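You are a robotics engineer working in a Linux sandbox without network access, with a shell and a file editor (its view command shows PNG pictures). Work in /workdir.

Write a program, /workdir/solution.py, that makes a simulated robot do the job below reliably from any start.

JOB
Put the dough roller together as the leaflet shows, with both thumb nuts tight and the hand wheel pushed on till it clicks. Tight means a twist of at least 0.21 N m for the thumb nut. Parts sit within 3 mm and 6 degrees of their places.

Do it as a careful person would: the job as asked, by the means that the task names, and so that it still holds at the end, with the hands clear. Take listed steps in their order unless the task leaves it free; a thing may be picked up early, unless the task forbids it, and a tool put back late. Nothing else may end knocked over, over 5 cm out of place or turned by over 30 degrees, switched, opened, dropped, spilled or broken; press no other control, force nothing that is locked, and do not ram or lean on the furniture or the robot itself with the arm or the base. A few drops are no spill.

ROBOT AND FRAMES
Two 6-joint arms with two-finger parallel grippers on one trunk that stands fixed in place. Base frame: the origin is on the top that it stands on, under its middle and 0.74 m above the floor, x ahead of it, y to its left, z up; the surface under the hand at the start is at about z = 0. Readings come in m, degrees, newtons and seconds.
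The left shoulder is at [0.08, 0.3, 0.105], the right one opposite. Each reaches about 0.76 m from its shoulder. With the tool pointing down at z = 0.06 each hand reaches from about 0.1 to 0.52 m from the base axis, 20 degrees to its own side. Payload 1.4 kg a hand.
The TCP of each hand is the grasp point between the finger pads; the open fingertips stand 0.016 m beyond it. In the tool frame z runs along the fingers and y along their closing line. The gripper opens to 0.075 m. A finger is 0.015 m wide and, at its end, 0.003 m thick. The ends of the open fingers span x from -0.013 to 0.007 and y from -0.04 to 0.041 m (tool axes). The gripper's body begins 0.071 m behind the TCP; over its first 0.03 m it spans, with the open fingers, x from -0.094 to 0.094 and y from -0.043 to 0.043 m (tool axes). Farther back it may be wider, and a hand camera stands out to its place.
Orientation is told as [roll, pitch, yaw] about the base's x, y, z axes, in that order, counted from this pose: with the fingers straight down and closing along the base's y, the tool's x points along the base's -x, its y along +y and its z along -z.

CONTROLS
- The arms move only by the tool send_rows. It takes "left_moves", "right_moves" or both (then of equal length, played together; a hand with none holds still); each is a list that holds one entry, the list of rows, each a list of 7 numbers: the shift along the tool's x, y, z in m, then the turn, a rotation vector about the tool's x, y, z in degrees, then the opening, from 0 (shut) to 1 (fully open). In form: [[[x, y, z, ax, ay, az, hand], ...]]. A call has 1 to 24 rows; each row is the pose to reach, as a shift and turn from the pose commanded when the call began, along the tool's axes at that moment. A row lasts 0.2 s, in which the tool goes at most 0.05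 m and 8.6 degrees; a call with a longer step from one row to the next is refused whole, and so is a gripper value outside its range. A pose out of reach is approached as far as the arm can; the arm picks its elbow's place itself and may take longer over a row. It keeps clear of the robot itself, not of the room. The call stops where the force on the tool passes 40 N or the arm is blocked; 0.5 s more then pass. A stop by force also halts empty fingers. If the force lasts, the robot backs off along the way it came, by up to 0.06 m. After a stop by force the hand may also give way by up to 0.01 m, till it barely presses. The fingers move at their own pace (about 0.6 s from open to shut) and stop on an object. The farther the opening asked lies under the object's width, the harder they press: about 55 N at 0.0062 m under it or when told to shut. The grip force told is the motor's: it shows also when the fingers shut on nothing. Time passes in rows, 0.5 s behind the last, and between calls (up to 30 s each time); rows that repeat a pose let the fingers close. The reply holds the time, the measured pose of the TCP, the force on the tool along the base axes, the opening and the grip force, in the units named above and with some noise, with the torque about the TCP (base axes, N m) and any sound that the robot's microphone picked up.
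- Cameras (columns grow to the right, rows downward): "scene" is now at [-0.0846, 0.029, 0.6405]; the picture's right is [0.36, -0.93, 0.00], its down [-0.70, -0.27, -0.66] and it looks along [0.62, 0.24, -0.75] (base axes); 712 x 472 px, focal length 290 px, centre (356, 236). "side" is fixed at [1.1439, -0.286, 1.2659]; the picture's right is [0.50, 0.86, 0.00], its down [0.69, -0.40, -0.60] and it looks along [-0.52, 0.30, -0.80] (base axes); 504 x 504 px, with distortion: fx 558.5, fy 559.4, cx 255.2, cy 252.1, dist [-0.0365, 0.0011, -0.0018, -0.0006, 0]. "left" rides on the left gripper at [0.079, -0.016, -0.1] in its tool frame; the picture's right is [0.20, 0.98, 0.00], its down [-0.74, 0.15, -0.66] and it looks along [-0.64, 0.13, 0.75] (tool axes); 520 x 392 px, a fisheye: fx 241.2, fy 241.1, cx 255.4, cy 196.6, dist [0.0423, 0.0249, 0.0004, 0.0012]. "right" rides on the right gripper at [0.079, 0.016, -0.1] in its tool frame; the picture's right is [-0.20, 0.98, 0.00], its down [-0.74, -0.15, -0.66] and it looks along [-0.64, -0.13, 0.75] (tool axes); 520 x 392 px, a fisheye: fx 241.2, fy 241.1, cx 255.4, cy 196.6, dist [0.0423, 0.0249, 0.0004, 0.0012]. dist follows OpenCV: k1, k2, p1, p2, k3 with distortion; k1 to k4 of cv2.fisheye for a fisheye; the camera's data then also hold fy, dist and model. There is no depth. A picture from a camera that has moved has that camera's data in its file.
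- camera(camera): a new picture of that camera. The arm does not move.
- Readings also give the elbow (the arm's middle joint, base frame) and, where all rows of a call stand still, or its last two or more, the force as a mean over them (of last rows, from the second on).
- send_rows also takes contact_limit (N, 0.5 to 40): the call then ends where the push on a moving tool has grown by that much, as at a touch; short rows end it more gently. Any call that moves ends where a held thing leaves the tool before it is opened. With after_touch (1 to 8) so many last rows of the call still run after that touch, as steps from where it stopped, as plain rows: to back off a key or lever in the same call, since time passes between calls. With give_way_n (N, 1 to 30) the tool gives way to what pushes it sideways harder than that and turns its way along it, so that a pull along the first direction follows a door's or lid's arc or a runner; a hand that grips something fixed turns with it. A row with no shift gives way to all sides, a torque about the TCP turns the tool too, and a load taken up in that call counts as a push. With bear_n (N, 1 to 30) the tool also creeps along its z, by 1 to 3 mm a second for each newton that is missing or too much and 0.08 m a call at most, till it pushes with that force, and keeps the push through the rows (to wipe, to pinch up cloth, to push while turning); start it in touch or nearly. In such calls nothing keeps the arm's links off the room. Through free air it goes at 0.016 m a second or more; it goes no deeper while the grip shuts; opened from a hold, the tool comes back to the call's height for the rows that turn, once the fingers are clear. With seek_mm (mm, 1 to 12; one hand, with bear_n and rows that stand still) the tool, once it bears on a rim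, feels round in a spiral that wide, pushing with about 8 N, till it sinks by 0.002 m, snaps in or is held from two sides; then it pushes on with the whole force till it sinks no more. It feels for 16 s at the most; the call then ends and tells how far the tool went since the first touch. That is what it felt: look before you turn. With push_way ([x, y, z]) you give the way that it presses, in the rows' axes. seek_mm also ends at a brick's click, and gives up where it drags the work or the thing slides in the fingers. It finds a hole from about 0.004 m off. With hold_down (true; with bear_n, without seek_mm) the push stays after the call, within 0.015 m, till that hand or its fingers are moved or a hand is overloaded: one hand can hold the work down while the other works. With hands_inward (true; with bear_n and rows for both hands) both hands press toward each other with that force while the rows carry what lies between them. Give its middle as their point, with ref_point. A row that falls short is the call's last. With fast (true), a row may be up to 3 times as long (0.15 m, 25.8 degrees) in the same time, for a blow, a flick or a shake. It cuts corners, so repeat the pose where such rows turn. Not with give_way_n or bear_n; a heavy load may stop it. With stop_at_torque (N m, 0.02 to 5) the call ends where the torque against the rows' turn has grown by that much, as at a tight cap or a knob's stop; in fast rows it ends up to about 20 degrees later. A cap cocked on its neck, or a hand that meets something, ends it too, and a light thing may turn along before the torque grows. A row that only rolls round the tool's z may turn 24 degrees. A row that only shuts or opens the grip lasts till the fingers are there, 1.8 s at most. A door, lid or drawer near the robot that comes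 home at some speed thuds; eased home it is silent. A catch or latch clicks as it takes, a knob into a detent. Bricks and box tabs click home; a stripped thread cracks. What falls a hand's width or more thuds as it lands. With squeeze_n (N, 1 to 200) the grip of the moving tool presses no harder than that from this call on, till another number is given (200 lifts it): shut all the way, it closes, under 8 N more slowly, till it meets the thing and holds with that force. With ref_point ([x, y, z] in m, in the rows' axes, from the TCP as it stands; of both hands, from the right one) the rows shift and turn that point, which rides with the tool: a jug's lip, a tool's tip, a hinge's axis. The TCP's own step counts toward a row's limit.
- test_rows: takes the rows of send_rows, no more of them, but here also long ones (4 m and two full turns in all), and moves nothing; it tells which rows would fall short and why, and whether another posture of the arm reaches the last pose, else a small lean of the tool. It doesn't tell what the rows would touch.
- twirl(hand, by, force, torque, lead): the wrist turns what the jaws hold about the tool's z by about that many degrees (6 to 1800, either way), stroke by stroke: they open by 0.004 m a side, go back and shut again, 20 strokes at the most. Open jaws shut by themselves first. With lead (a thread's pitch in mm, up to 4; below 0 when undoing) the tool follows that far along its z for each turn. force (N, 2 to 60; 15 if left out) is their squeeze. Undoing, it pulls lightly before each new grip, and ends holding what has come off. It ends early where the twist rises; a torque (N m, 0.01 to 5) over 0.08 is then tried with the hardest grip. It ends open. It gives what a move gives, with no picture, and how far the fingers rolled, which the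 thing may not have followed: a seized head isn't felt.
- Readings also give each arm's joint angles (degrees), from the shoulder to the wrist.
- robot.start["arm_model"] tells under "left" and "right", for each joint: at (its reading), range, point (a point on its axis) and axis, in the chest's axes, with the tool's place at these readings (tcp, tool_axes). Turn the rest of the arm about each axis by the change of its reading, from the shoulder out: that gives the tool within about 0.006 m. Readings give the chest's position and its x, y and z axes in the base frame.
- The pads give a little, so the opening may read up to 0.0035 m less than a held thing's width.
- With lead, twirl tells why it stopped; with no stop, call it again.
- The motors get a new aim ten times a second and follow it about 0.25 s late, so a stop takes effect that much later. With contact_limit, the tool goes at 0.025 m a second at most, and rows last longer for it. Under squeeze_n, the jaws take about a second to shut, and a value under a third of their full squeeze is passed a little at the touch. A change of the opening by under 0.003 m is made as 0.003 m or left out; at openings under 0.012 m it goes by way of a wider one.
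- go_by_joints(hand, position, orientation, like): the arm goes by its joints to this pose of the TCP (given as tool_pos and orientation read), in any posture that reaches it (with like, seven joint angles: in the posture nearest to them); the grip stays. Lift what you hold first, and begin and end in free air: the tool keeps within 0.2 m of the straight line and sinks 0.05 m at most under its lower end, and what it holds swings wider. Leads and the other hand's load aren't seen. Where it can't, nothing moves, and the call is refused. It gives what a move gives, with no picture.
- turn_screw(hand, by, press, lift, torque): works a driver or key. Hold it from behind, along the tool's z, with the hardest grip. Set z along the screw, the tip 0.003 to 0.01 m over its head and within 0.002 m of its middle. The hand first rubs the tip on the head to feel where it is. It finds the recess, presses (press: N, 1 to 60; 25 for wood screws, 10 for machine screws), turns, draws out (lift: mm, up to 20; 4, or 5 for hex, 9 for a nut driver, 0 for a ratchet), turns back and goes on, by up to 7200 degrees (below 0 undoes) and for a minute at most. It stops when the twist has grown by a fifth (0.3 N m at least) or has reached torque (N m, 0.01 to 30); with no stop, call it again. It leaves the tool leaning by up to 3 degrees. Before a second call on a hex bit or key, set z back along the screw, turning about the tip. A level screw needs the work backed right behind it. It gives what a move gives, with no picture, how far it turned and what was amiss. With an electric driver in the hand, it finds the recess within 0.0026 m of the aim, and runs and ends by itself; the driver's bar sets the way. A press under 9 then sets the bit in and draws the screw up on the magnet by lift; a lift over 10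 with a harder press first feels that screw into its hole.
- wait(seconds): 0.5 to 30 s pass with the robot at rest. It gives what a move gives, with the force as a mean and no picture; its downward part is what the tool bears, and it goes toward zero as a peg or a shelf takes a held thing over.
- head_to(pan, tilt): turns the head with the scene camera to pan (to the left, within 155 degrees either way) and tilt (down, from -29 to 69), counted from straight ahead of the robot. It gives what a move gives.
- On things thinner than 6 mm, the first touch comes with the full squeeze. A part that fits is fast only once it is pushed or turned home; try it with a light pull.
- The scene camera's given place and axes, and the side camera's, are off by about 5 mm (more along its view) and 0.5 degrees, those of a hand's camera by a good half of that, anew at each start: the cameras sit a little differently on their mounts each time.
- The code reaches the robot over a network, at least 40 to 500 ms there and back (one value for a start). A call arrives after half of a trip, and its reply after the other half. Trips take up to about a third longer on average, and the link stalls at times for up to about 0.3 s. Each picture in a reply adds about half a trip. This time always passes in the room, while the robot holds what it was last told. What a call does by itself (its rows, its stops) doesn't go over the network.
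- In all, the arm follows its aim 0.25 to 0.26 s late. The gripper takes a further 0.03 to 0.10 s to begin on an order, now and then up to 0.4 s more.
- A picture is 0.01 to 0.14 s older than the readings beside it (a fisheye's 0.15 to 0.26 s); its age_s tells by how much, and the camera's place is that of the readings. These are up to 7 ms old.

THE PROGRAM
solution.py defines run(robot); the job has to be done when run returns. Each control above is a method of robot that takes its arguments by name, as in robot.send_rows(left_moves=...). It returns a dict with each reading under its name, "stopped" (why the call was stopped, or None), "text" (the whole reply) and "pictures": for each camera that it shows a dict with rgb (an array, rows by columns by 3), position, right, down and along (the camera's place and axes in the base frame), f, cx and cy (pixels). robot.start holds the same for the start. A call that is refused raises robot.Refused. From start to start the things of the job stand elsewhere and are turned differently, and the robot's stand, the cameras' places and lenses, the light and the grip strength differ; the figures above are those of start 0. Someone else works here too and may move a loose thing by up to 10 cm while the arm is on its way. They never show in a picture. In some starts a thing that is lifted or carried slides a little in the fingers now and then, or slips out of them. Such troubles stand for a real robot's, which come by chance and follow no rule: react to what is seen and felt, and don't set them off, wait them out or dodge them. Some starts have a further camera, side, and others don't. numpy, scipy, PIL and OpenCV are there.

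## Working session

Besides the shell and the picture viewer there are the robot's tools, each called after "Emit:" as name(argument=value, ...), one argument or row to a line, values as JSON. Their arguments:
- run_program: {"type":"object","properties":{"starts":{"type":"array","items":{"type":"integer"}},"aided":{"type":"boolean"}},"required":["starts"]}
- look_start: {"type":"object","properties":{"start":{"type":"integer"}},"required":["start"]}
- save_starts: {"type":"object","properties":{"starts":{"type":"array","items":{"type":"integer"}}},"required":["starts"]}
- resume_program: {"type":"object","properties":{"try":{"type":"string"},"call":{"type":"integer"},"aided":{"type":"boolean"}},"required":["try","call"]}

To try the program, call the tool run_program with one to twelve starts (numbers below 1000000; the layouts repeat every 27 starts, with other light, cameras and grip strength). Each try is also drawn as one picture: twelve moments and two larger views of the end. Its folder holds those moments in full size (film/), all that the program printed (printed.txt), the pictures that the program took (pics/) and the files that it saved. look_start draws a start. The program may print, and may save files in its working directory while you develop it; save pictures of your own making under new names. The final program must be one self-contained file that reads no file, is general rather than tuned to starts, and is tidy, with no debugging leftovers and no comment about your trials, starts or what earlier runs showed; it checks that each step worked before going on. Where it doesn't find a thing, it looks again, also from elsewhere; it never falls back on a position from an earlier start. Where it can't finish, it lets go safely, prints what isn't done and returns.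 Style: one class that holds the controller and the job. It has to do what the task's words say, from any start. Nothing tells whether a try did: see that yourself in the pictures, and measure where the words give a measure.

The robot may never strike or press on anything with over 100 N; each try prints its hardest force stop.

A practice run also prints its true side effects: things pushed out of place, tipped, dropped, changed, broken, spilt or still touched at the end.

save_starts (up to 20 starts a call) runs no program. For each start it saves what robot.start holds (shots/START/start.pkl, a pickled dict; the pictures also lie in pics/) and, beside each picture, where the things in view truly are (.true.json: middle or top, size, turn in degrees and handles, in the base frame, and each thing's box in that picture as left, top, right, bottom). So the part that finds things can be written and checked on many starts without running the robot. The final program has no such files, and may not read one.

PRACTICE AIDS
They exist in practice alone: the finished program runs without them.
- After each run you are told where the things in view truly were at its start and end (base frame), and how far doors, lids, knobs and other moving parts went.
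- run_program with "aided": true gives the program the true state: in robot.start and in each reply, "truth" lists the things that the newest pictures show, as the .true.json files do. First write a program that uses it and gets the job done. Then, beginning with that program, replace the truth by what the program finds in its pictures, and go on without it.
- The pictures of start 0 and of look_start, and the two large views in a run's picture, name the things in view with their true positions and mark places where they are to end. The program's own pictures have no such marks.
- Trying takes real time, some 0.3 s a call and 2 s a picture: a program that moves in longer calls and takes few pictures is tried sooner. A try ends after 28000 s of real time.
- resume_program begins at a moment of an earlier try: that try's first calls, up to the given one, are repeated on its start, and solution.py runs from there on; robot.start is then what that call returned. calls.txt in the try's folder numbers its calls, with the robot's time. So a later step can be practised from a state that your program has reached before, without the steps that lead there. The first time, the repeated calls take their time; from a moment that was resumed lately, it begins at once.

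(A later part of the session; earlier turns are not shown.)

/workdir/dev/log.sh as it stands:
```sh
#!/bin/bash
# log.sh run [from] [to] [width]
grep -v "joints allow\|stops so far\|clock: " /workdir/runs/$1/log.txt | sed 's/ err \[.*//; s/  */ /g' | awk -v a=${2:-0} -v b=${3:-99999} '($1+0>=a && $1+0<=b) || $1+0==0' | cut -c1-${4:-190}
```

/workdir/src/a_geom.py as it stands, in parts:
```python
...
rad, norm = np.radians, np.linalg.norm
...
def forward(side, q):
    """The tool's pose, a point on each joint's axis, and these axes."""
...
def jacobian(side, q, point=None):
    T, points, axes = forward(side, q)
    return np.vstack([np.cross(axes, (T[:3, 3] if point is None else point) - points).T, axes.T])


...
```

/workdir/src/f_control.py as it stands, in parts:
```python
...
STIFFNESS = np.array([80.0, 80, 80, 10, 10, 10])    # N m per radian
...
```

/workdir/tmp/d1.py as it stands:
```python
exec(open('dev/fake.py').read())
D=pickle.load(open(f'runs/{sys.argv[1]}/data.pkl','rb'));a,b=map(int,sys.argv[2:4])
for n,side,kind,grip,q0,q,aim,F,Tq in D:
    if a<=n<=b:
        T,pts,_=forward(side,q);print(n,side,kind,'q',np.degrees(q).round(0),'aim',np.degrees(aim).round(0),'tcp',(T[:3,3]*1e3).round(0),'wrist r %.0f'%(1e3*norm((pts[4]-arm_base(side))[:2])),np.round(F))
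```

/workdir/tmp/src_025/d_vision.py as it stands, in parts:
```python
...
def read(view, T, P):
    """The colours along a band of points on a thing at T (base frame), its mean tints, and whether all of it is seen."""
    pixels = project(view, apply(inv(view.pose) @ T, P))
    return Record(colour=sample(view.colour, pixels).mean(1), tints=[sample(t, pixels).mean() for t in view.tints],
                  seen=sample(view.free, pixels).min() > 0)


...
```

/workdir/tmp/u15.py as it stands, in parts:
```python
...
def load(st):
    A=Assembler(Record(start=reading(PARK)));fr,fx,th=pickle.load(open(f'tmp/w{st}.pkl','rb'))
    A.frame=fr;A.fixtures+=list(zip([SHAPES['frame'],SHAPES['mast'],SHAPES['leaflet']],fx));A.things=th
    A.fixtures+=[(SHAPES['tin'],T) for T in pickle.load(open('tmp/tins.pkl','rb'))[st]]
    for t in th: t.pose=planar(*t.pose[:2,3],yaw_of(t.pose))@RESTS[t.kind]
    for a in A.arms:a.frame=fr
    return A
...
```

View /workdir/tmp/m.jpg

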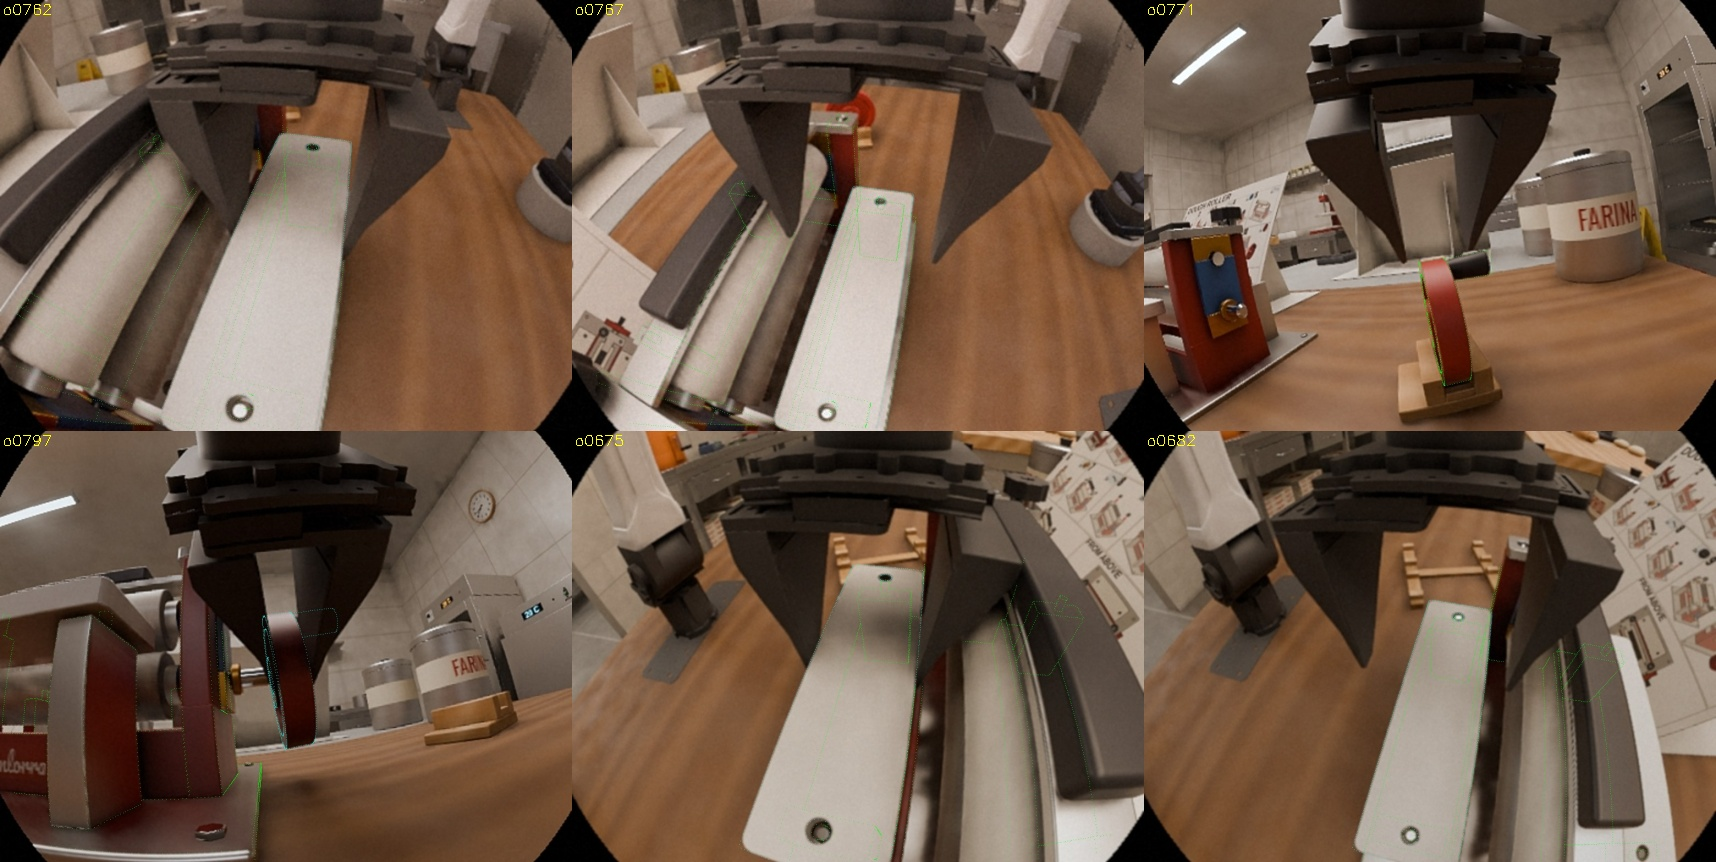

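```bash
cd /workdir && cat > tmp/a2.py <<'E'
exec(open('dev/fake.py').read())
import collections
rows=collections.defaultdict(list)
for f in glob.glob('runs/02[5-7]*/data.pkl'):
    for n,side,kind,grip,q0,q,aim,F,Tq in pickle.load(open(f,'rb')):
        if kind and np.abs(q-q0).max()>rad(3):
            T=forward(side,q)[0]; J=jacobian(side,q,(T@grip)[:3,3])
            rows[kind].append((F[2],*(9.8*J[2]/STIFFNESS),*(aim-q)))
        if not kind and np.abs(q-q0).max()>rad(3): rows['none'].append((F[2],*np.ones(6),*(aim-q)))
for k,r in rows.items():
    r=np.array(r);print(k,len(r),'Fz %.2f'%np.median(r[:,0]),'m by joint',[(round(float(np.sum(r[:,1+j]*r[:,7+j])/np.sum(r[:,1+j]**2)),2)) for j in (1,2,3,4)])
D=pickle.load(open('runs/027_start25/data.pkl','rb'))
for n,side,kind,grip,q0,q,aim,F,Tq in D:
    if 772<=n<=793: print(n,kind,np.degrees(q).round(1),'moved',np.degrees(q-q0).round(1),'aim-q',np.degrees(aim-q).round(1),np.round(F),np.round(Tq,2))
E
python3 tmp/a2.py
```

```text
none 2240 Fz -0.60 m by joint [0.0, -0.01, 0.0, -0.0]
bridge 67 Fz -3.30 m by joint [0.42, 0.37, 0.29, 0.25]
nut 238 Fz 0.45 m by joint [-0.21, -0.0, -0.09, -0.19]
bearing 161 Fz -1.40 m by joint [0.18, 0.19, 0.18, 0.03]
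drive roller 38 Fz -6.70 m by joint [0.76, 0.76, 0.55, 0.47]
block 167 Fz -0.40 m by joint [0.03, 0.05, 0.19, 0.25]
upper roller 32 Fz -5.90 m by joint [0.79, 0.72, 0.49, 0.5]
cap 73 Fz -1.70 m by joint [0.17, 0.23, 0.13, 0.13]
plate 147 Fz -1.00 m by joint [-0.11, -0.01, 0.13, 0.03]
wheel 47 Fz -2.00 m by joint [0.21, 0.06, 0.26, 0.13]
772 None [ 18.3 -23.8 145.1  12.6  -4.    6.6] moved [ 0.4  4.1  4.7 -7.3 -0.6  0.4] aim-q [ 0.4 -1.3  0.6 -0.6 -0.7 -0.3] [ 2.  0. -1.] [ 0.05 -0.01  0.05]
773 None [ 18.4 -21.9 148.6   7.3  -4.1   6.6] moved [ 0.1  1.9  3.5 -5.3 -0.2 -0. ] aim-q [ 0.3 -1.5  0.8 -0.9 -0.5 -0.3] [ 3.  1. -2.] [ 0.02 -0.01  0.04]
774 None [ 18.2 -23.6 148.5   7.3  -4.    6.6] moved [-0.2 -1.8 -0.   0.1  0.2  0. ] aim-q [ 0.6  0.1  0.8 -0.9 -0.7 -0.3] [-2. -1.  0.] [ 0.01 -0.02  0.01]
775 None [ 18.3 -22.6 148.5   7.3  -4.1   6.8] moved [ 0.1  1.1 -0.  -0.  -0.2  0.2] aim-q [ 0.3 -0.7  0.8 -0.9 -0.3 -0.5] [ 2. -0. -1.] [ 0.01 -0.05 -0.02]
776 None [ 18.3 -22.6 148.5   7.3  -4.1   6.8] moved [0. 0. 0. 0. 0. 0.] aim-q [ 0.3 -0.7  0.8 -0.9 -0.3 -0.5] [3. 0. 0.] [ 0.01 -0.02  0.01]
777 wheel [ 18.2 -26.3 140.6  21.2  -4.1   6.8] moved [-0.1 -3.7 -7.9 13.9  0.   0. ] aim-q [ 0.5 -0.5 -0.1 -2.5 -0.5 -0.3] [-1. -1. -2.] [ 0.02  0.03 -0.04]
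778 wheel [ 59.9   1.9 138.   -2.4 -57.3  41.8] moved [ 41.7  28.2  -2.6 -23.6 -53.2  35.1] aim-q [ 0.2 -0.2  0.8 -3.4 -2.1 -1.1] [ 0.  3. -2.] [0.   0.12 0.03]
780 wheel [ 61.6   7.  130.    5.8 -60.   47.2] moved [ 1.7  5.  -8.   8.1 -2.7  5.4] aim-q [ 0.4 -0.2  0.5 -3.4 -1.9 -1. ] [-0.  1. -1.] [-0.02  0.07  0.  ]
782 wheel [ 61.6   7.  130.    5.9 -59.2  47.3] moved [-0.1 -0.   0.   0.1  0.8  0.1] aim-q [ 0.5 -0.4  0.5 -2.5 -2.1 -0.6] [-1.  2. -2.] [-0.02  0.09  0.01]
783 wheel [ 61.5   7.  129.9   5.9 -59.3  47.4] moved [-0.   0.  -0.1  0.  -0.1  0.1] aim-q [ 0.4 -0.5  0.6 -2.5 -1.8 -0.7] [ 0. -1. -2.] [ 0.03  0.08 -0.02]
784 wheel [ 61.5   6.9 130.    5.7 -59.2  47.3] moved [-0.  -0.1  0.1 -0.2  0.1 -0.2] aim-q [ 0.4 -0.4  0.4 -2.  -1.9 -0.4] [ 1. -1. -2.] [ 0.03  0.06 -0.01]
786 wheel [ 61.5   7.  130.    5.2 -59.3  47.4] moved [-0.   0.1 -0.  -0.5 -0.   0.1] aim-q [ 0.4 -0.5  0.6 -2.  -2.1 -0.4] [ 0.  1. -2.] [0.04 0.09 0.  ]
787 wheel [ 61.5   7.1 129.8   5.9 -59.6  48.1] moved [ 0.1  0.1 -0.2  0.7 -0.3  0.7] aim-q [ 0.3 -0.5  0.7 -2.6 -1.8 -1.1] [ 0.  0. -2.] [0.07 0.09 0.  ]
788 wheel [ 61.6   6.9 130.    6.4 -59.6  48.5] moved [ 0.  -0.2  0.2  0.5 -0.1  0.4] aim-q [ 0.4 -0.3  0.4 -2.8 -1.9 -1.3] [-0. -2. -2.] [0.06 0.05 0.  ]
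790 wheel [ 61.5   7.  130.    5.8 -59.8  47.9] moved [-0.   0.1 -0.  -0.6 -0.2 -0.6] aim-q [ 0.4 -0.5  0.6 -2.5 -1.8 -0.7] [ 1.  1. -3.] [ 0.01  0.01 -0.01]
791 wheel [ 61.5   6.9 129.9   6.3 -59.5  48.1] moved [ 0.  -0.  -0.   0.5  0.3  0.2] aim-q [ 0.4 -0.4  0.6 -3.  -2.1 -1.1] [-1.  1. -2.] [ 0.06  0.07 -0.02]
792 wheel [ 61.5   7.  129.9   5.7 -59.6  47.6] moved [-0.   0.  -0.  -0.6 -0.1 -0.4] aim-q [ 0.4 -0.5  0.6 -2.3 -2.  -0.6] [ 1.  1. -3.] [0.04 0.09 0.01]
793 wheel [ 62.3  10.7 125.3  11.5 -60.9  49.7] moved [ 0.8  3.7 -4.7  5.8 -1.3  2. ] aim-q [ 0.8 -0.2  0.2 -4.1 -0.5 -0.8] [-0. -2. -1.] [-0.05  0.   -0.11]
```

```bash
cd /workdir && dev/log.sh 027_start15 699 830 130 | grep -v "route\|trim\|held True" | head -70; python3 tmp/d1.py 027_start15 722 735
```

```text
 0 sight left frame q 0.80 n 1560 [-0.02 -0.12 0.32 -0. -0.05 0.05]
 699 ===== plate [68. 0. 77.8] clock 1578.4 real 3363
 699 pick left plate at [232.32 -3.21 0. ] yaw 69 merit -5.31 z [ 0. -0.57 -0.82] stop None
 701 sight left plate q 0.98 n 192 [12.64 1.99 0.62 -0.02 0.01 0.16]
 706 picked True F [-0. -1. -1.] w 53.3
 706 put_in
 709 sight left frame q 0.48 n 27 None
 713 sight left frame q 0.47 n 36 None
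 717 sight left frame q 0.19 n 2 None
 721 sight left frame q 0.41 n 30 None
 723 let_down from [ 0.18 0.13 16.5 0.39 1.3 0.08]
 725 sight left frame q 0.52 n 78 None
 725 let_down True at [-0.69 0.47 4.51 0.83 3.15 0.04] F [11. -1. 7.] w 53.3
 725 let_go
 729 put True
 730 sight left frame q 0.89 n 201 [-0.04 -0.41 -0.14 -0.03 0.05 -0.05]
 730 inspect plate q [0.62 0.73 0.73] n 159 [-0.16 -0.03 7.39 -0.75 -0.25 -0.35]
 732 sight left frame q 0.39 n 74 [ 1.28 0.65 -0.13 0.03 -0.15 0.07]
 732 inspect plate q [0.63 0.48 0.32] n 69 [-0.56 0.09 1.45 1.83 0.87 0.18]
 732 check False
 732 pick right plate at [ 644.82 -145.25 0. ] yaw -46 merit -7.54 z [ 0. 0.57 -0.82] stop [0.28 0.22]
 737 sight right plate q 0.77 n 221 [ 4.88 1.5 -0. -0.1 0.02 -1.72]
 742 picked True F [-14. -4. -4.] w 53.6
 742 put_down
 747 let_go
 750 pick left plate at [280.29 224.12 0. ] yaw 0 merit -5.32 z [ 0. -0.57 -0.82] stop None
 755 sight left plate q 0.98 n 168 [ 2.98 -3.4 -0.03 0.13 0.07 0.84]
 761 picked True F [-3. 1. -2.] w 53.3
 761 put_in
 763 sight left frame q 0.41 n 73 None
 767 sight left frame q 0.39 n 78 None
 771 sight left frame q 0.21 n 8 None
 775 sight left frame q 0.53 n 27 None
 778 let_down from [-1.08 -1.29 20.14 1.53 -0.09 -0.26]
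 780 sight left frame q 0.43 n 80 None
 780 wiggle from [ 1.04 -2.7 17.81 0.74 -0.23 -0.19] F [ 0. -0. 9.] w 53.3
 783 sight left frame q 0.40 n 72 None
 783 let_down False at [ 0.61 -3.69 18.46 0.74 -0.83 0.01] F [ 8. -1. 11.] w 53.3
 785 sight left frame q 0.30 n 13 None
 789 sight left frame q 0.15 n 10 None
 793 sight left frame q 0.06 n 4 None
 797 sight left frame q 0.50 n 32 None
 800 let_down from [-1.46 0.32 19.29 0.93 1.32 0.13]
 802 sight left frame q 0.30 n 20 None
 802 wiggle from [-1.48 -0.13 6.79 0.96 3.09 0.11] F [-12. 1. -4.] w 53.6
 805 sight left frame q 0.30 n 28 None
 805 let_down True at [-1.33 -1.35 -0.23 -0.12 0.18 -0.37] F [-0. 0. -2.] w 53.6
 805 let_go
 809 put True
 810 sight left frame q 0.51 n 38 None
 810 inspect plate q [0.83 0.34 0.29] n 18 [-0.26 0.01 1.49 -0.61 -0.25 -0.59]
 810 check True
 810 ===== plate [-68. 0. 77.8] clock 1840.3 real 3966
 810 shove [525.36 202.17]
 810 pulled False
 812 END fitted 12 clock 1849.9 real 3979
722 1 plate q [-14.  46.  42.  84. -32.  77.] aim [-14.  46.  40.  85. -32.  76.] tcp [508. 133. 122.] wrist r 463 [-11.   2.  -6.]
723 1 plate q [-14.  46.  42.  83. -32.  76.] aim [-14.  46.  41.  84. -32.  76.] tcp [510. 132. 120.] wrist r 463 [-7.  2. -5.]
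724 1 plate q [-14.  48.  42.  84. -32.  76.] aim [-14.  48.  42.  84. -32.  76.] tcp [510. 132. 107.] wrist r 468 [11. -1.  7.]
726 1 None q [-14.  47.  43.  83. -32.  76.] aim [-14.  47.  41.  84. -32.  76.] tcp [510. 132. 108.] wrist r 467 [12. -2.  7.]
727 1 None q [-14.  47.  43.  83. -32.  77.] aim [-14.  47.  41.  84. -32.  76.] tcp [509. 132. 107.] wrist r 467 [-1.  1. -2.]
728 1 None q [-14.  39.  44.  83. -32.  76.] aim [-14.  40.  42.  84. -32.  76.] tcp [501. 135. 169.] wrist r 438 [ 4. -1.  2.]
729 1 None q [-14.  39.  44.  83. -32.  76.] aim [-14.  40.  42.  84. -32.  76.] tcp [500. 135. 169.] wrist r 438 [0. 0. 0.]
731 1 None q [-13.  46.  23.  83. -32.  78.] aim [-13.  48.  20.  88. -32.  78.] tcp [553. 129. 217.] wrist r 452 [-6.  1. -4.]
734 1 None q [ 74. -15.  94.  82.   0.  -1.] aim [ 75. -14.  94.  83.   0.  -0.] tcp [120. 508. 222.] wrist r 206 [ 1. -3. -3.]
```

```bash
cd /workdir && dev/log.sh 027_start0 266 466 140 | grep -v "route\|tins\|held True\|sight left frame\|known" | head -60; dev/log.sh 027_start15 300 340 140 | grep -v "route\|tins\|held True\|sight left frame\|known"; python3 tmp/d1.py 027_start0 284 300
```

```text
 266 inspect cap q [0.81 0.45 0.49 0.53 0.45] n 141 [-0.1 0.61 -0.47 0.59 -0.14 0.01]
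 266 check True
 266 ===== bridge [ 0. 0. 138.1] clock 562.1 real 1020
 266 pick left bridge at [322.6 703.82 0. ] yaw -74 merit -5.77 z [ 0. 0.26 -0.97] stop [0.16 0.14]
 268 sight left bridge q 0.89 n 307 [-0.93 -1.91 0.68 0.29 0.05 -0.23]
 269 trim False [-1. -0.39 5.35 0.4 -0.27 0.14] -> [-1. -0.39 5.35 0.4 -0.27 0.14]
 272 trim True [ 1.7 3.35 5.21 0.81 -0.56 -0.1 ] -> [-0.78 -0.59 0.38 -0.33 0.14 0.02]
 274 picked True F [-2. -3. -6.] w 21.7
 274 put_down
 279 let_go
 282 pick left bridge at [159.97 141.12 0. ] yaw 158 merit -4.15 z [-0. 0.64 -0.77] stop None
 285 sight left bridge q 0.95 n 534 [ 2.2 -3.4 0.14 0.18 0.14 -0.25]
 286 trim False [-1.6 0.06 -0.53 0.14 0.44 -0.12] -> [-1.6 0.06 -0.53 0.14 0.44 -0.12]
 289 trim True [ -1.97 0.29 -10.75 -0.32 -0.78 -0.82] -> [ -3.63 0.04 -12.32 0.31 -1.05 -1.21]
 291 picked False F [-1. -2. 1.] w 37.8
 291 pick left bridge at [162.17 137.73 0.14] yaw 157 merit -4.41 z [-0. -0.57 -0.82] stop None
 294 sight left bridge q 0.95 n 401 [-0.8 4.34 0.02 -0.23 0.11 -0.09]
 296 trim True [ 2.31 -5.28 6.55 -0.99 -0.86 1.04] -> [ 0.25 0.54 3.37 0.7 -0.13 0.65]
 297 STOPPED send_rows stopped in row 4 (left hand): the force on the tool passed its limit at 40 N (the readings are from after the stop); 
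 300 picked False F [ 0. -1. 0.] w 37.8
 300 pick left bridge at [161.36 142.06 0.16] yaw 157 merit -5.74 z [ 0. 0.09 -1. ] stop [0.2 0.42]
 302 sight left bridge q 0.82 n 491 [ 0.72 -2.11 -0.86 -0.15 -0.1 0.06]
 303 trim False [ 1.63 -1.65 5.56 -0.81 -0.68 0.16] -> [ 1.63 -1.65 5.56 -0.81 -0.68 0.16]
 306 trim True [ 0.85 -0.64 3.95 -0.88 -0.32 0.43] -> [ 0.09 -0.75 1.95 -0.73 0.04 0.31]
 308 picked True F [-1. 1. -5.] w 21.7
 308 put_down
 313 let_go
 316 pick left bridge at [198.22 415.39 0. ] yaw 0 merit -4.01 z [-0. 0.64 -0.77] stop None
 319 sight left bridge q 0.53 n 231 None
 320 picked False F [-1. -1. -0.] w 37.6
 320 search ['bridge']
 355 missing {'bridge': 1}
 355 search ['bridge']
 362 missing {}
 362 pick left bridge at [211.53 426.2 0. ] yaw 1 merit -4.10 z [-0. -0.57 -0.82] stop None
 365 sight left bridge q 0.44 n 197 None
 366 picked False F [-0. -0. 0.] w 37.6
 366 search ['bridge']
 400 missing {'bridge': 1}
 400 search ['bridge']
 406 missing {}
 406 pick left bridge at [213.43 423.98 0. ] yaw 0 merit -5.57 z [ 0. 0.09 -1. ] stop [0.12 0.5 ]
 409 sight left bridge q 0.68 n 411 [-2.25 -0.9 0.12 -0.06 0.03 -0.46]
 410 trim False [ 0.27 1.72 4.22 0.21 -0.1 0.24] -> [ 0.27 1.72 4.22 0.21 -0.1 0.24]
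 413 trim True [-0.12 1.63 2.32 0.01 0.11 0.35] -> [-0.29 -0.23 0.29 -0.58 0.61 -0.03]
 415 picked True F [-1. -3. -4.] w 21.7
 415 put_down
 419 let_go
 422 pick left bridge at [119.41 499.91 0. ] yaw 90 merit -6.07 z [-0. -0.57 -0.82] stop None
 424 sight left bridge q 0.72 n 492 [-3.92 -3.27 1.01 0.05 -0.62 -0.61]
 426 trim True [-1.42 2.71 0.94 0.17 0.13 0.04] -> [-0.22 0.13 1.91 -0.08 -0.05 -0.46]
 427 trim False [-0.33 -1.58 0.69 0.09 -0.15 -0.15] -> [-0.33 -1.58 0.69 0.09 -0.15 -0.15]
 429 picked True F [ 0. -1. -3.] w 21.9
 429 put_in
 437 trim True [ 1.19 -3.7 1.32 -0.2 -0.35 -0.51] -> [ 0.5 -1.11 1.51 0.93 -0.24 0.14]
 439 trim True [ 0.18 -1.26 0.7 1.07 -1.2 0.58] -> [-0.19 -0.19 -0.37 1.42 -1.27 0.16]
 441 trim True [-0.05 -0.32 -0.23 1.49 -1.56 0.21] -> [-0.06 -0.42 -0.22 1.51 -1.64 0.06]
 441 let_down from [-1.05 0.18 29.51 -1.33 0.58 -0.05]
 445 wiggle from [ 2.25 -3.15 11.44 -2.42 -1.57 0.57] F [-2. 2. 2.] w 21.7
 448 let_down False at [ 0.05 -0.63 6.54 -0.55 0.29 0.03] F [-8. -2. -7.] w 21.7
 300 inspect cap q [0.79 0.67 0.49 0.49 0.34] n 123 [-0.1 0.11 -0.98 -0.09 -0.13 -0.27]
 300 check True
 300 ===== bridge [ 0. 0. 138.1] clock 678.6 real 1376
 300 pick left bridge at [404.3 725.42 0. ] yaw 49 merit -3.91 z [-0. 0.64 -0.77] stop None
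 303 sight left bridge q 0.78 n 438 [ 1.82 5.52 0.76 0.06 0.14 -0.91]
 304 trim False [-1.12 -0.69 -1.78 -0.24 0.2 -0.02] -> [-1.12 -0.69 -1.78 -0.24 0.2 -0.02]
 307 trim True [ -2.42 -2.44 -17.04 -0.73 0.67 0.1 ] -> [ -6.94 -5.52 -16.88 -1.86 1.87 -0.13]
 309 picked False F [2. 1. 1.] w 43.9
 309 pick left bridge at [406.12 730.94 0.76] yaw 48 merit -5.08 z [-0. -0.57 -0.82] stop None
 312 sight left bridge q 0.83 n 447 [-0.89 -2.04 -0.42 0.26 0.11 0.53]
 313 trim False [ 1.32 0.34 6.32 0.58 -0.48 -0.19] -> [ 1.32 0.34 6.32 0.58 -0.48 -0.19]
 316 trim True [-4.5 -3.11 -9.6 -1.1 1.82 0.21] -> [-2.4 -4.16 -9.54 -0.97 1.75 0.69]
 318 picked False F [2. 3. 0.] w 49.9
 318 pick left bridge at [405.23 728.9 0.34] yaw 49 merit -4.78 z [-0. -0.64 -0.77] stop None
 321 sight left bridge q 0.88 n 414 [ 2.06 0.22 -0. 0.08 0.15 -0.26]
 323 trim True [ 3.96 1.93 0.46 0.73 -1.42 -0.03] -> [ 1.33 -2.38 -0.19 -0.34 -0.45 -0.22]
 326 trim True [ 1.56 -1.25 -18.81 -0.72 0.43 -0.09] -> [ 1.29 -5.01 -18.76 -1.23 1.03 -0.33]
 328 picked False F [-1. 0. -0.] w 43.9
 328 pick left bridge at [407.3 729.12 0.33] yaw 49 merit -5.31 z [-0. 0.5 -0.87] stop None
 331 sight left bridge q 0.81 n 544 [ 1.08 2.98 -0.04 0.02 -0.13 -0.38]
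 333 trim True [ 0.18 2.95 11.73 0.63 -1.11 0.16] -> [-1.77 0.77 6.46 0.05 -0.49 0.33]
 334 trim False [-2.04 -0.99 1.45 -0.44 0.17 0.19] -> [-2.04 -0.99 1.45 -0.44 0.17 0.19]
 336 picked True F [ 6. 4. -2.] w 21.8
 336 put_in
284 1 None q [-27. -19. 149.  49. -38. -94.] aim [-27. -19. 150.  49. -38. -95.] tcp [145. 102.  63.] wrist r 162 [-3. -1.  1.]
286 1 None q [-28. -13. 153.  41. -38. -96.] aim [-28. -13. 152.  41. -38. -96.] tcp [146. 101.  35.] wrist r 165 [ 2.  2. -3.]
287 1 None q [-28. -10. 154.  38. -38. -97.] aim [-28.  -9. 155.  34. -38. -96.] tcp [146. 101.  25.] wrist r 166 [-4.  4. 18.]
288 1 None q [-27. -10. 153.  38. -38. -96.] aim [-28.  -8. 155.  34. -38. -96.] tcp [146. 101.  25.] wrist r 166 [-6.  3. 20.]
289 1 None q [-27. -10. 153.  38. -39. -96.] aim [-28.  -8. 155.  34. -38. -95.] tcp [148. 101.  27.] wrist r 166 [-1.  5. 19.]
290 1 None q [-27. -17. 147.  52. -39. -96.] aim [-27. -17. 148.  51. -38. -96.] tcp [149. 101.  70.] wrist r 166 [-1. -2.  1.]
293 1 None q [-72.  12. 122.  79.  25.  36.] aim [-72.  11. 123.  78.  25.  37.] tcp [195. 192.  77.] wrist r 251 [ 1. -5.  0.]
295 1 None q [-72.  13. 128.  71.  24.  38.] aim [-72.  13. 127.  72.  24.  37.] tcp [190. 200.  46.] wrist r 241 [-1.  0. -2.]
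296 1 None q [-72.  12. 127.  71.  24.  37.] aim [-72.  13. 127.  71.  24.  37.] tcp [192. 195.  49.] wrist r 244 [-1. -0.  1.]
298 1 None q [-72.  15. 129.  69.  24.  37.] aim [-72.  16. 129.  69.  24.  37.] tcp [190. 200.  37.] wrist r 242 [-0. -1.  1.]
299 1 None q [-72.   9. 124.  80.  24.  37.] aim [-72.  10. 124.  80.  24.  37.] tcp [190. 200.  80.] wrist r 242 [ 0. -1.  0.]
```

```bash
cd /workdir && for a in "1 119 196" "8 125 181" "15 112 175"; do set -- $a; echo == $1; dev/log.sh 027_start$1 $2 $3 120 | grep  "pick \|let_down\|wiggle\|inspect" ; done; echo; grep -h "let_down True\|let_down False\|wiggle from\|=====\|  pick " runs/027_start{0,1,4,7,8,13,15,25}/log.txt | awk '/=====/{k=$3} / pick /{a=$3} /wiggle/{w[k" "a]++} /let_down True/{t[k" "a]++} /let_down False/{f[k" "a]++} END{for(k in t) print k, "ok",t[k],"fail",f[k]+0,"wiggles",w[k]+0}' | sort
```

```text
== 1
 119 inspect block q [0.71 0.55 0.5 0.46 0.44 0.41 0.36 0.42 0.41 0.4 0.31 0.35 0.31] n 117 [ 0.04 0.12 0.34 0.66 -0.69 
 119 pick right block at [ 406.67 -234.67 0. ] yaw -47 merit -1.87 z [ 0.64 0. -0.77] stop None
 142 let_down from [-1.06 0.66 75.07 0.38 0.09 0.81]
 144 wiggle from [-2.25 1.02 67.99 -0.06 3.58 0.65] F [-2. -4. -2.] w 24.8
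 147 let_down False at [ 2.09 -0.82 64.76 0.49 -0.49 -0.16] F [-1. 1. 1.] w 24.8
 153 let_down from [-2.32 0.07 71.72 0.58 0.94 -0.82]
 157 wiggle from [ 0.16 -0.55 20.07 0.88 -0.62 -0.6 ] F [-4. -2. 4.] w 24.8
 160 let_down False at [-0.79 -0.82 13.17 0.16 0.98 -0.3 ] F [2. 4. 3.] w 24.9
 166 let_down from [ 1.33 -0.05 75.96 -0.34 -0.54 0.81]
 170 wiggle from [ 0.72 0.05 37.56 2.78 -2.31 -1.12] F [-8. -6. 8.] w 25.0
 173 let_down False at [-0.04 -0.94 27.75 0.23 0.16 -0.26] F [2. 6. 2.] w 24.9
 184 let_down from [ 0.19 1.9 73.66 0.77 0.4 0.01]
 186 wiggle from [ 2.16 3.89 67.27 0.22 0.49 -0.08] F [-1. 0. 2.] w 24.9
 191 let_down True at [-2.54 -0.61 -0.4 0.45 1.73 -0.33] F [-1. -2. 1.] w 24.8
 196 inspect block q [0.6 0.56 0.51 0.46 0.47 0.44 0.39 0.31 0.29 0.24 0.21 0.18 0.14] n 108 [ 0.07 -0.83 -0.02 -1.52 0.
 196 pick left upper roller at [296.43 484.44 34. ] yaw -71 merit -0.10 z [-0. -0.17 -0.98] stop None
== 8
 125 inspect block q [0.92 0.77 0.71 0.64 0.57 0.5 0.41 0.44 0.37 0.36 0.29 0.3 0.29] n 194 [ 0.03 0.56 -0.24 0.09 -0.12
 125 pick right block at [ 529.19 -245.16 0. ] yaw -7 merit -2.04 z [ 0.26 0. -0.97] stop [0.28 0.1 ]
 140 pick right block at [280.8 101.23 0. ] yaw 0 merit -0.53 z [ 0.57 0. -0.82] stop None
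 152 let_down from [-0.12 0.14 74.84 0.59 -0.49 0.01]
 154 wiggle from [-0.3 0.78 67.93 -0.14 0.22 -0.19] F [-2. -2. 1.] w 24.8
 159 wiggle from [ 2.23 -0.77 49.73 3.21 -4.3 -1.64] F [-9. -4. 9.] w 24.8
 162 let_down False at [ 1.04 -1.04 39.42 0.4 -0.15 -0.79] F [-2. -3. -3.] w 24.8
 172 let_down from [-2.01 -0.16 75.53 -0.47 0.24 -0.24]
 176 let_down True at [ 0.38 -0.99 6.37 0.15 -0.36 -0.54] F [2. 1. 0.] w 24.8
 181 inspect block q [0.9 0.83 0.71 0.67 0.59 0.52 0.48 0.43 0.38 0.3 0.23 0.15 0.12] n 190 [ 0.16 -0.42 0.95 -0.09 -1.2
 181 pick left upper roller at [387.77 472.7 34. ] yaw -80 merit -0.19 z [-0. -0.09 -1. ] stop None
== 15
 112 inspect drive roller q [0.92 0.92 0.69] n 202 [ 0.11 -0.2 -0.19 0.88 -0. 0.08]
 112 pick left block at [209.32 219.81 0. ] yaw 68 merit -0.55 z [-0.34 0. -0.94] stop None
 136 let_down from [-0.24 0.49 75.81 0.13 -1.28 0.26]
 140 wiggle from [ 2.09 1.19 42.91 -0.16 -2.23 1.39] F [-0. -0. 9.] w 25.0
 143 let_down False at [ 1.41 1.18 33.72 -0.36 -0.31 1.44] F [-4. 1. -2.] w 25.0
 151 let_down from [-2.35 0.05 73.36 0.53 1.46 -1.6 ]
 153 wiggle from [-1.03 1.62 65.22 0.77 3.04 -0.72] F [-6. -0. 1.] w 24.7
 158 wiggle from [ 1.72 1.19 47.25 0.38 -3.15 0.84] F [-2. -0. 10.] w 25.0
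 161 let_down False at [-0.13 1.1 35.3 0.08 0.02 0.96] F [1. 1. 0.] w 25.0
 166 let_down from [ 1.61 0.05 74.79 0.35 0.72 -0.18]
 170 let_down True at [ 1.46 0.97 3.06 -0.08 0.06 1.07] F [ 1. 0. -0.] w 24.7
 175 inspect block q [0.85 0.67 0.56 0.57 0.44 0.38 0.33 0.33 0.3 0.26 0.26 0.28 0.29] n 174 [ 0.09 0.66 0.37 0.19 -0.29
 175 pick right block at [ 445.39 -341.4 0. ] yaw 41 merit -1.90 z [ 0.42 0. -0.91] stop [0.28 0.18]

bearing left ok 13 fail 2 wiggles 2
bearing right ok 3 fail 0 wiggles 0
block left ok 11 fail 2 wiggles 3
block right ok 5 fail 7 wiggles 12
bridge left ok 8 fail 2 wiggles 4
cap left ok 12 fail 0 wiggles 1
cap right ok 4 fail 1 wiggles 1
drive left ok 8 fail 0 wiggles 0
nut left ok 13 fail 39 wiggles 45
nut right ok 2 fail 2 wiggles 4
plate left ok 12 fail 23 wiggles 28
plate right ok 1 fail 0 wiggles 0
upper left ok 8 fail 0 wiggles 0
wheel left ok 1 fail 0 wiggles 1
wheel right ok 3 fail 6 wiggles 9
```

```bash
cd /workdir && cat dev/crop2.py; python3 dev/crop2.py tmp/m.jpg 3 270 330 770 730 1.1 runs/027_start2/o0070.jpg runs/027_start23/o0040.jpg runs/027_start23/o0078.jpg runs/027_start23/o0014.jpg runs/027_start2/o0030.jpg runs/027_start4/o0122.jpg; dev/log.sh 027_start25 11 50 250 | grep "known\|pick"
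```

```text
import sys,cv2,numpy as np
# crop2.py out cols x0 y0 x1 y1 scale files
out,cols=sys.argv[1],int(sys.argv[2]);x0,y0,x1,y1=map(int,sys.argv[3:7]);sc=float(sys.argv[7]);ims=[]
for f in sys.argv[8:]:
    im=cv2.resize(cv2.imread(f)[y0:y1,x0:x1],None,fx=sc,fy=sc,interpolation=cv2.INTER_CUBIC);im=(255*(im/255.)**.7).astype(np.uint8)
    cv2.putText(im,f.split('/')[-1][:-4],(2,14),0,0.5,(0,255,255),1); ims.append(im)
h,w=ims[0].shape[:2];W=np.zeros((-(-len(ims)//cols)*h,cols*w,3),np.uint8)
for k,im in enumerate(ims): W[k//cols*h:k//cols*h+h,k%cols*w:k%cols*w+w]=im
cv2.imwrite(out,W)
 11 known plate(294,-93) plate(626,-117) block(141,83) block(476,-409) beari(433,-77) beari(219,-201) cap(301,-187) cap(314,-289) nut(149,-243) nut(492,-90) drive(368,367) upper(404,440) wheel(383,-204) bridg(380,579)
 11 pick right bearing at [ 219.13 -201.63 0. ] yaw 17 merit -2.17 z [ 0.17 0. -0.98] stop [0.24 0.1 ]
 14 known plate(294,-93) plate(626,-117) block(141,83) block(476,-409) beari(433,-77) cap(301,-187) cap(314,-289) nut(149,-243) nut(492,-90) drive(368,367) upper(404,440) wheel(383,-204) bridg(380,579) beari(150,-127)
 15 picked False F [0. 1. 1.] w 41.0
 15 pick left bearing at [ 150.12 -127.94 0. ] yaw 17 merit -0.67 z [-0.26 0. -0.97] stop None
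 25 picked True F [ 0. 0. -4.] w 25.2
 29 pick right bearing at [433.27 -77.29 0. ] yaw -82 merit -2.35 z [-0.71 0. -0.71] stop [ 0.2 -0.18]
 37 picked True F [ 4. 2. -1.] w 24.8
 45 pick left bearing at [ 201.92 -181.45 0. ] yaw 158 merit -0.70 z [-0.26 0. -0.97] stop None
 49 known plate(294,-93) plate(626,-117) block(141,83) block(476,-409) cap(301,-187) cap(314,-289) nut(149,-243) nut(492,-90) drive(368,367) upper(404,440) wheel(383,-204) bridg(380,579) beari(198,-180) beari(166,-141)
```

View /workdir/tmp/m.jpg

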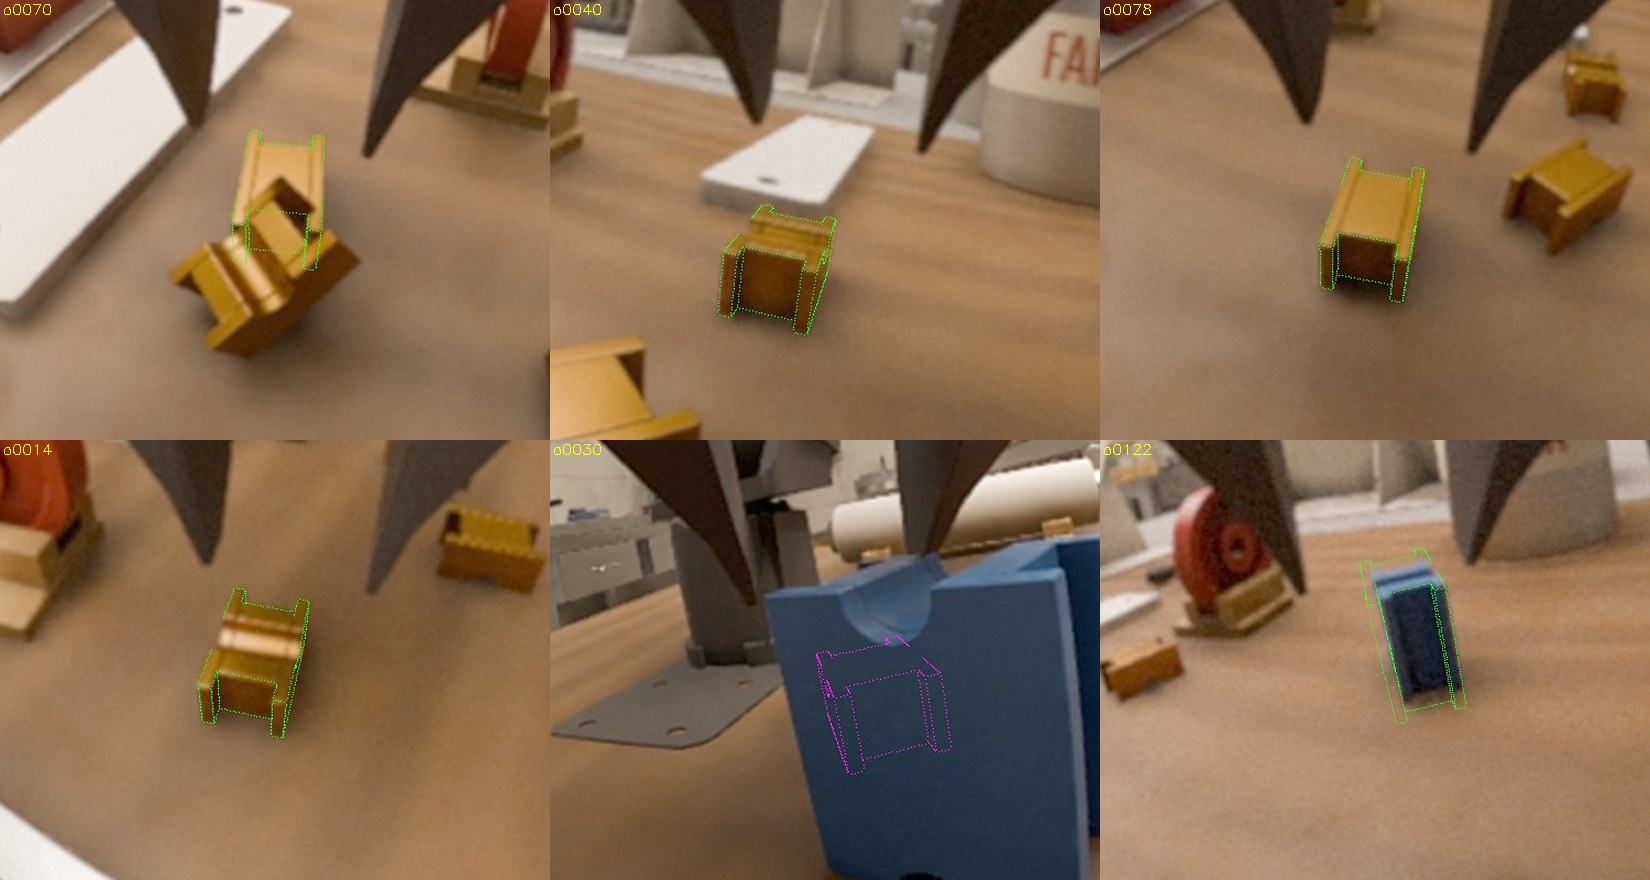

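```bash
cd /workdir && ls -t tmp | head -20; tail -30 runs/026_start0/solution.py; ls runs/026_start0; python3 tmp/d1.py 027_start2 109 117; python3 tmp/d1.py 027_start19 22 38;  python3 tmp/d1.py 027_start19 83 92; python3 tmp/d1.py 027_start25 464 469
```

```text
m.jpg
all.py
a2.py
a1.py
v6.py
o2.txt
o1.txt
u15.py
e3.py
v5.py
v4.py
e2.py
e1.py
src_025
m.png
v3.py
v2.py
p9.py
probe2.pkl
p8.py
ONLY = {}
CAP = 2400

def run(robot):
    import re
    A = Assembler(robot); rnd = np.random.default_rng(int(1e4*robot.start["left_tool_pos"][0])); out = []; t0 = time.time()
    A.find_frame(robot.start["pictures"]["scene"])
    for arm in A.arms:
        A.anchor(arm); A.follow(arm, A.route(arm, A.parked(arm, 0)))
    A.follow(A.arms[1], [A.parked(A.arms[1])])
    arm = A.arms[0]
    A.follow(arm, [A.parked(arm, -40)])
    for opening in (0.03, 0.06):
        A.set_fingers(arm, opening); n = 0
        while n < 260:
            s = rnd.choice([1, -1]); p = rnd.uniform([-0.02, -0.16], [0.1, 0.16]); d = norm(np.maximum(np.abs(p) - [.036, .1], 0))
            if not 0.003 < d < 0.055: continue
            p = arm_base(s)[:2] + p
            T = holds([(p[0] * 1e3, p[1] * 1e3, 4)], [rnd.uniform(-180, 180)], [rnd.uniform(-30, 55)], 0)[0][0]
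            Ts = shift(np.outer(np.r_[0.11, np.arange(22, -1, -1) * 0.003], Z)) @ T
            q = inverse(1, Ts)
            if not (np.nan_to_num(np.minimum(q - LOW, HIGH - q), nan=-1).min() > 0.03): continue
            if A.room(arm, q[1], opening) < 0.0: continue
            steps = gap(np.eye(4), inv(forward(1, arm.aim)[0]) @ Ts)
            moves = np.column_stack([steps[:, :3], np.degrees(steps[:, 3:]), [opening / FULL_OPENING] * len(steps)])
            try: text = robot.test_rows(left_moves=[moves.tolist()])["text"]
            except robot.Refused as e: text = "refused " + str(e)
            out.append((s, opening, Ts, text)); n += 1
            if n < 4: print(text)
    pickle.dump(out, open("probe.pkl", "wb")); print(time.time() - t0)
calls.txt
film
film.png
log.txt
pics
printed.txt
probe.pkl
solution.py
110 1 None q [-24. -19. 135.  76. -20.  52.] aim [-24. -19. 135.  75. -21.  52.] tcp [146. 234.  71.] wrist r 166 [-2.  1.  0.]
113 1 None q [-25. -17. 140.  71. -22.  53.] aim [-25. -16. 139.  71. -22.  53.] tcp [138. 231.  47.] wrist r 165 [-2.  0. -0.]
115 1 None q [-25. -17. 140.  71. -22.  53.] aim [-25. -16. 139.  71. -22.  53.] tcp [138. 231.  47.] wrist r 165 [-2.  0. -2.]
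116 1 None q [-25. -19. 130.  82. -22.  53.] aim [-25. -19. 130.  82. -22.  53.] tcp [140. 230.  93.] wrist r 166 [-1.  0.  0.]
22 1 None q [-126.   -3.  139.   56.   52. -100.] aim [-126.   -3.  139.   56.   52. -100.] tcp [38. 93. 24.] wrist r 203 [ 2.  2. -0.]
23 1 bearing q [-126.   -8.  133.   67.   52. -100.] aim [-126.   -8.  132.   68.   52. -100.] tcp [39. 92. 68.] wrist r 203 [-2. -0. -2.]
25 1 bearing q [-118.   -9.  130.   67.   48.  -90.] aim [-118.   -9.  130.   68.   49.  -91.] tcp [55. 89. 76.] wrist r 208 [ 1.  1. -2.]
27 1 bearing q [-118.   -9.  129.   68.   49.  -90.] aim [-118.   -9.  129.   69.   49.  -90.] tcp [58. 89. 81.] wrist r 209 [ 1.  1. -2.]
30 1 bearing q [-68. -35. 139.  65.  48. -43.] aim [-68. -35. 139.  65.  48. -44.] tcp [204. 217. 110.] wrist r 135 [-1.  1. -1.]
32 1 bearing q [ 15. -33. 139. -28.  49.  72.] aim [ 16. -34. 139. -30.  48.  72.] tcp [287. 521. 340.] wrist r 199 [ 2. -1.  1.]
33 1 bearing q [-76. -58. 139.  58.  85.  40.] aim [-76. -57. 138.  57.  88.  42.] tcp [234. 300. 276.] wrist r 79 [-1.  2. -5.]
35 1 bearing q [ 47.  14. 139. -33.   5.  40.] aim [ 48.  13. 138. -35.   5.  40.] tcp [327. 653.  29.] wrist r 314 [-1. -1. -0.]
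38 1 bearing q [ -3. -66. 140.  75.   6.  32.] aim [ -3. -66. 139.  74.   6.  31.] tcp [150. 335. 116.] wrist r 35 [ 0.  2. -1.]
85 1 None q [-117.   -8.  124.   81.   22.  -82.] aim [-117.   -8.  124.   81.   23.  -82.] tcp [ 13. 157.  80.] wrist r 207 [-0.  1. -1.]
87 1 None q [-117.   -8.  124.   81.   23.  -82.] aim [-117.   -8.  124.   81.   23.  -81.] tcp [ 14. 155.  80.] wrist r 207 [ 0.  3. -2.]
90 1 None q [-117.   -8.  125.   81.   23.  -82.] aim [-117.   -8.  124.   81.   24.  -82.] tcp [ 14. 155.  80.] wrist r 207 [-0.  1. -1.]
92 1 None q [-117.   -8.  124.   81.   23.  -82.] aim [-117.   -8.  124.   81.   24.  -81.] tcp [ 15. 155.  80.] wrist r 207 [ 1.  2. -1.]
464 1 None q [-72.  51.  56.  49. -46.  63.] aim [-72.  51.  55.  50. -46.  63.] tcp [ 141. -249.   50.] wrist r 507 [-4.  9. -2.]
465 1 None q [-72.  52.  59.  46. -46.  63.] aim [-72.  52.  59.  46. -46.  63.] tcp [ 141. -249.   32.] wrist r 507 [-1.  4. -1.]
466 1 None q [-72.  52.  59.  47. -45.  63.] aim [-72.  52.  58.  46. -45.  63.] tcp [ 142. -246.   31.] wrist r 506 [-1.  1. -0.]
468 1 None q [-73.  52.  58.  47. -44.  63.] aim [-73.  52.  58.  47. -44.  63.] tcp [ 137. -246.   30.] wrist r 506 [-2.  3. -0.]
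469 1 None q [-73.  51.  59.  47. -44.  63.] aim [-73.  52.  58.  47. -44.  63.] tcp [ 137. -246.   30.] wrist r 506 [-2.  3. -1.]
```

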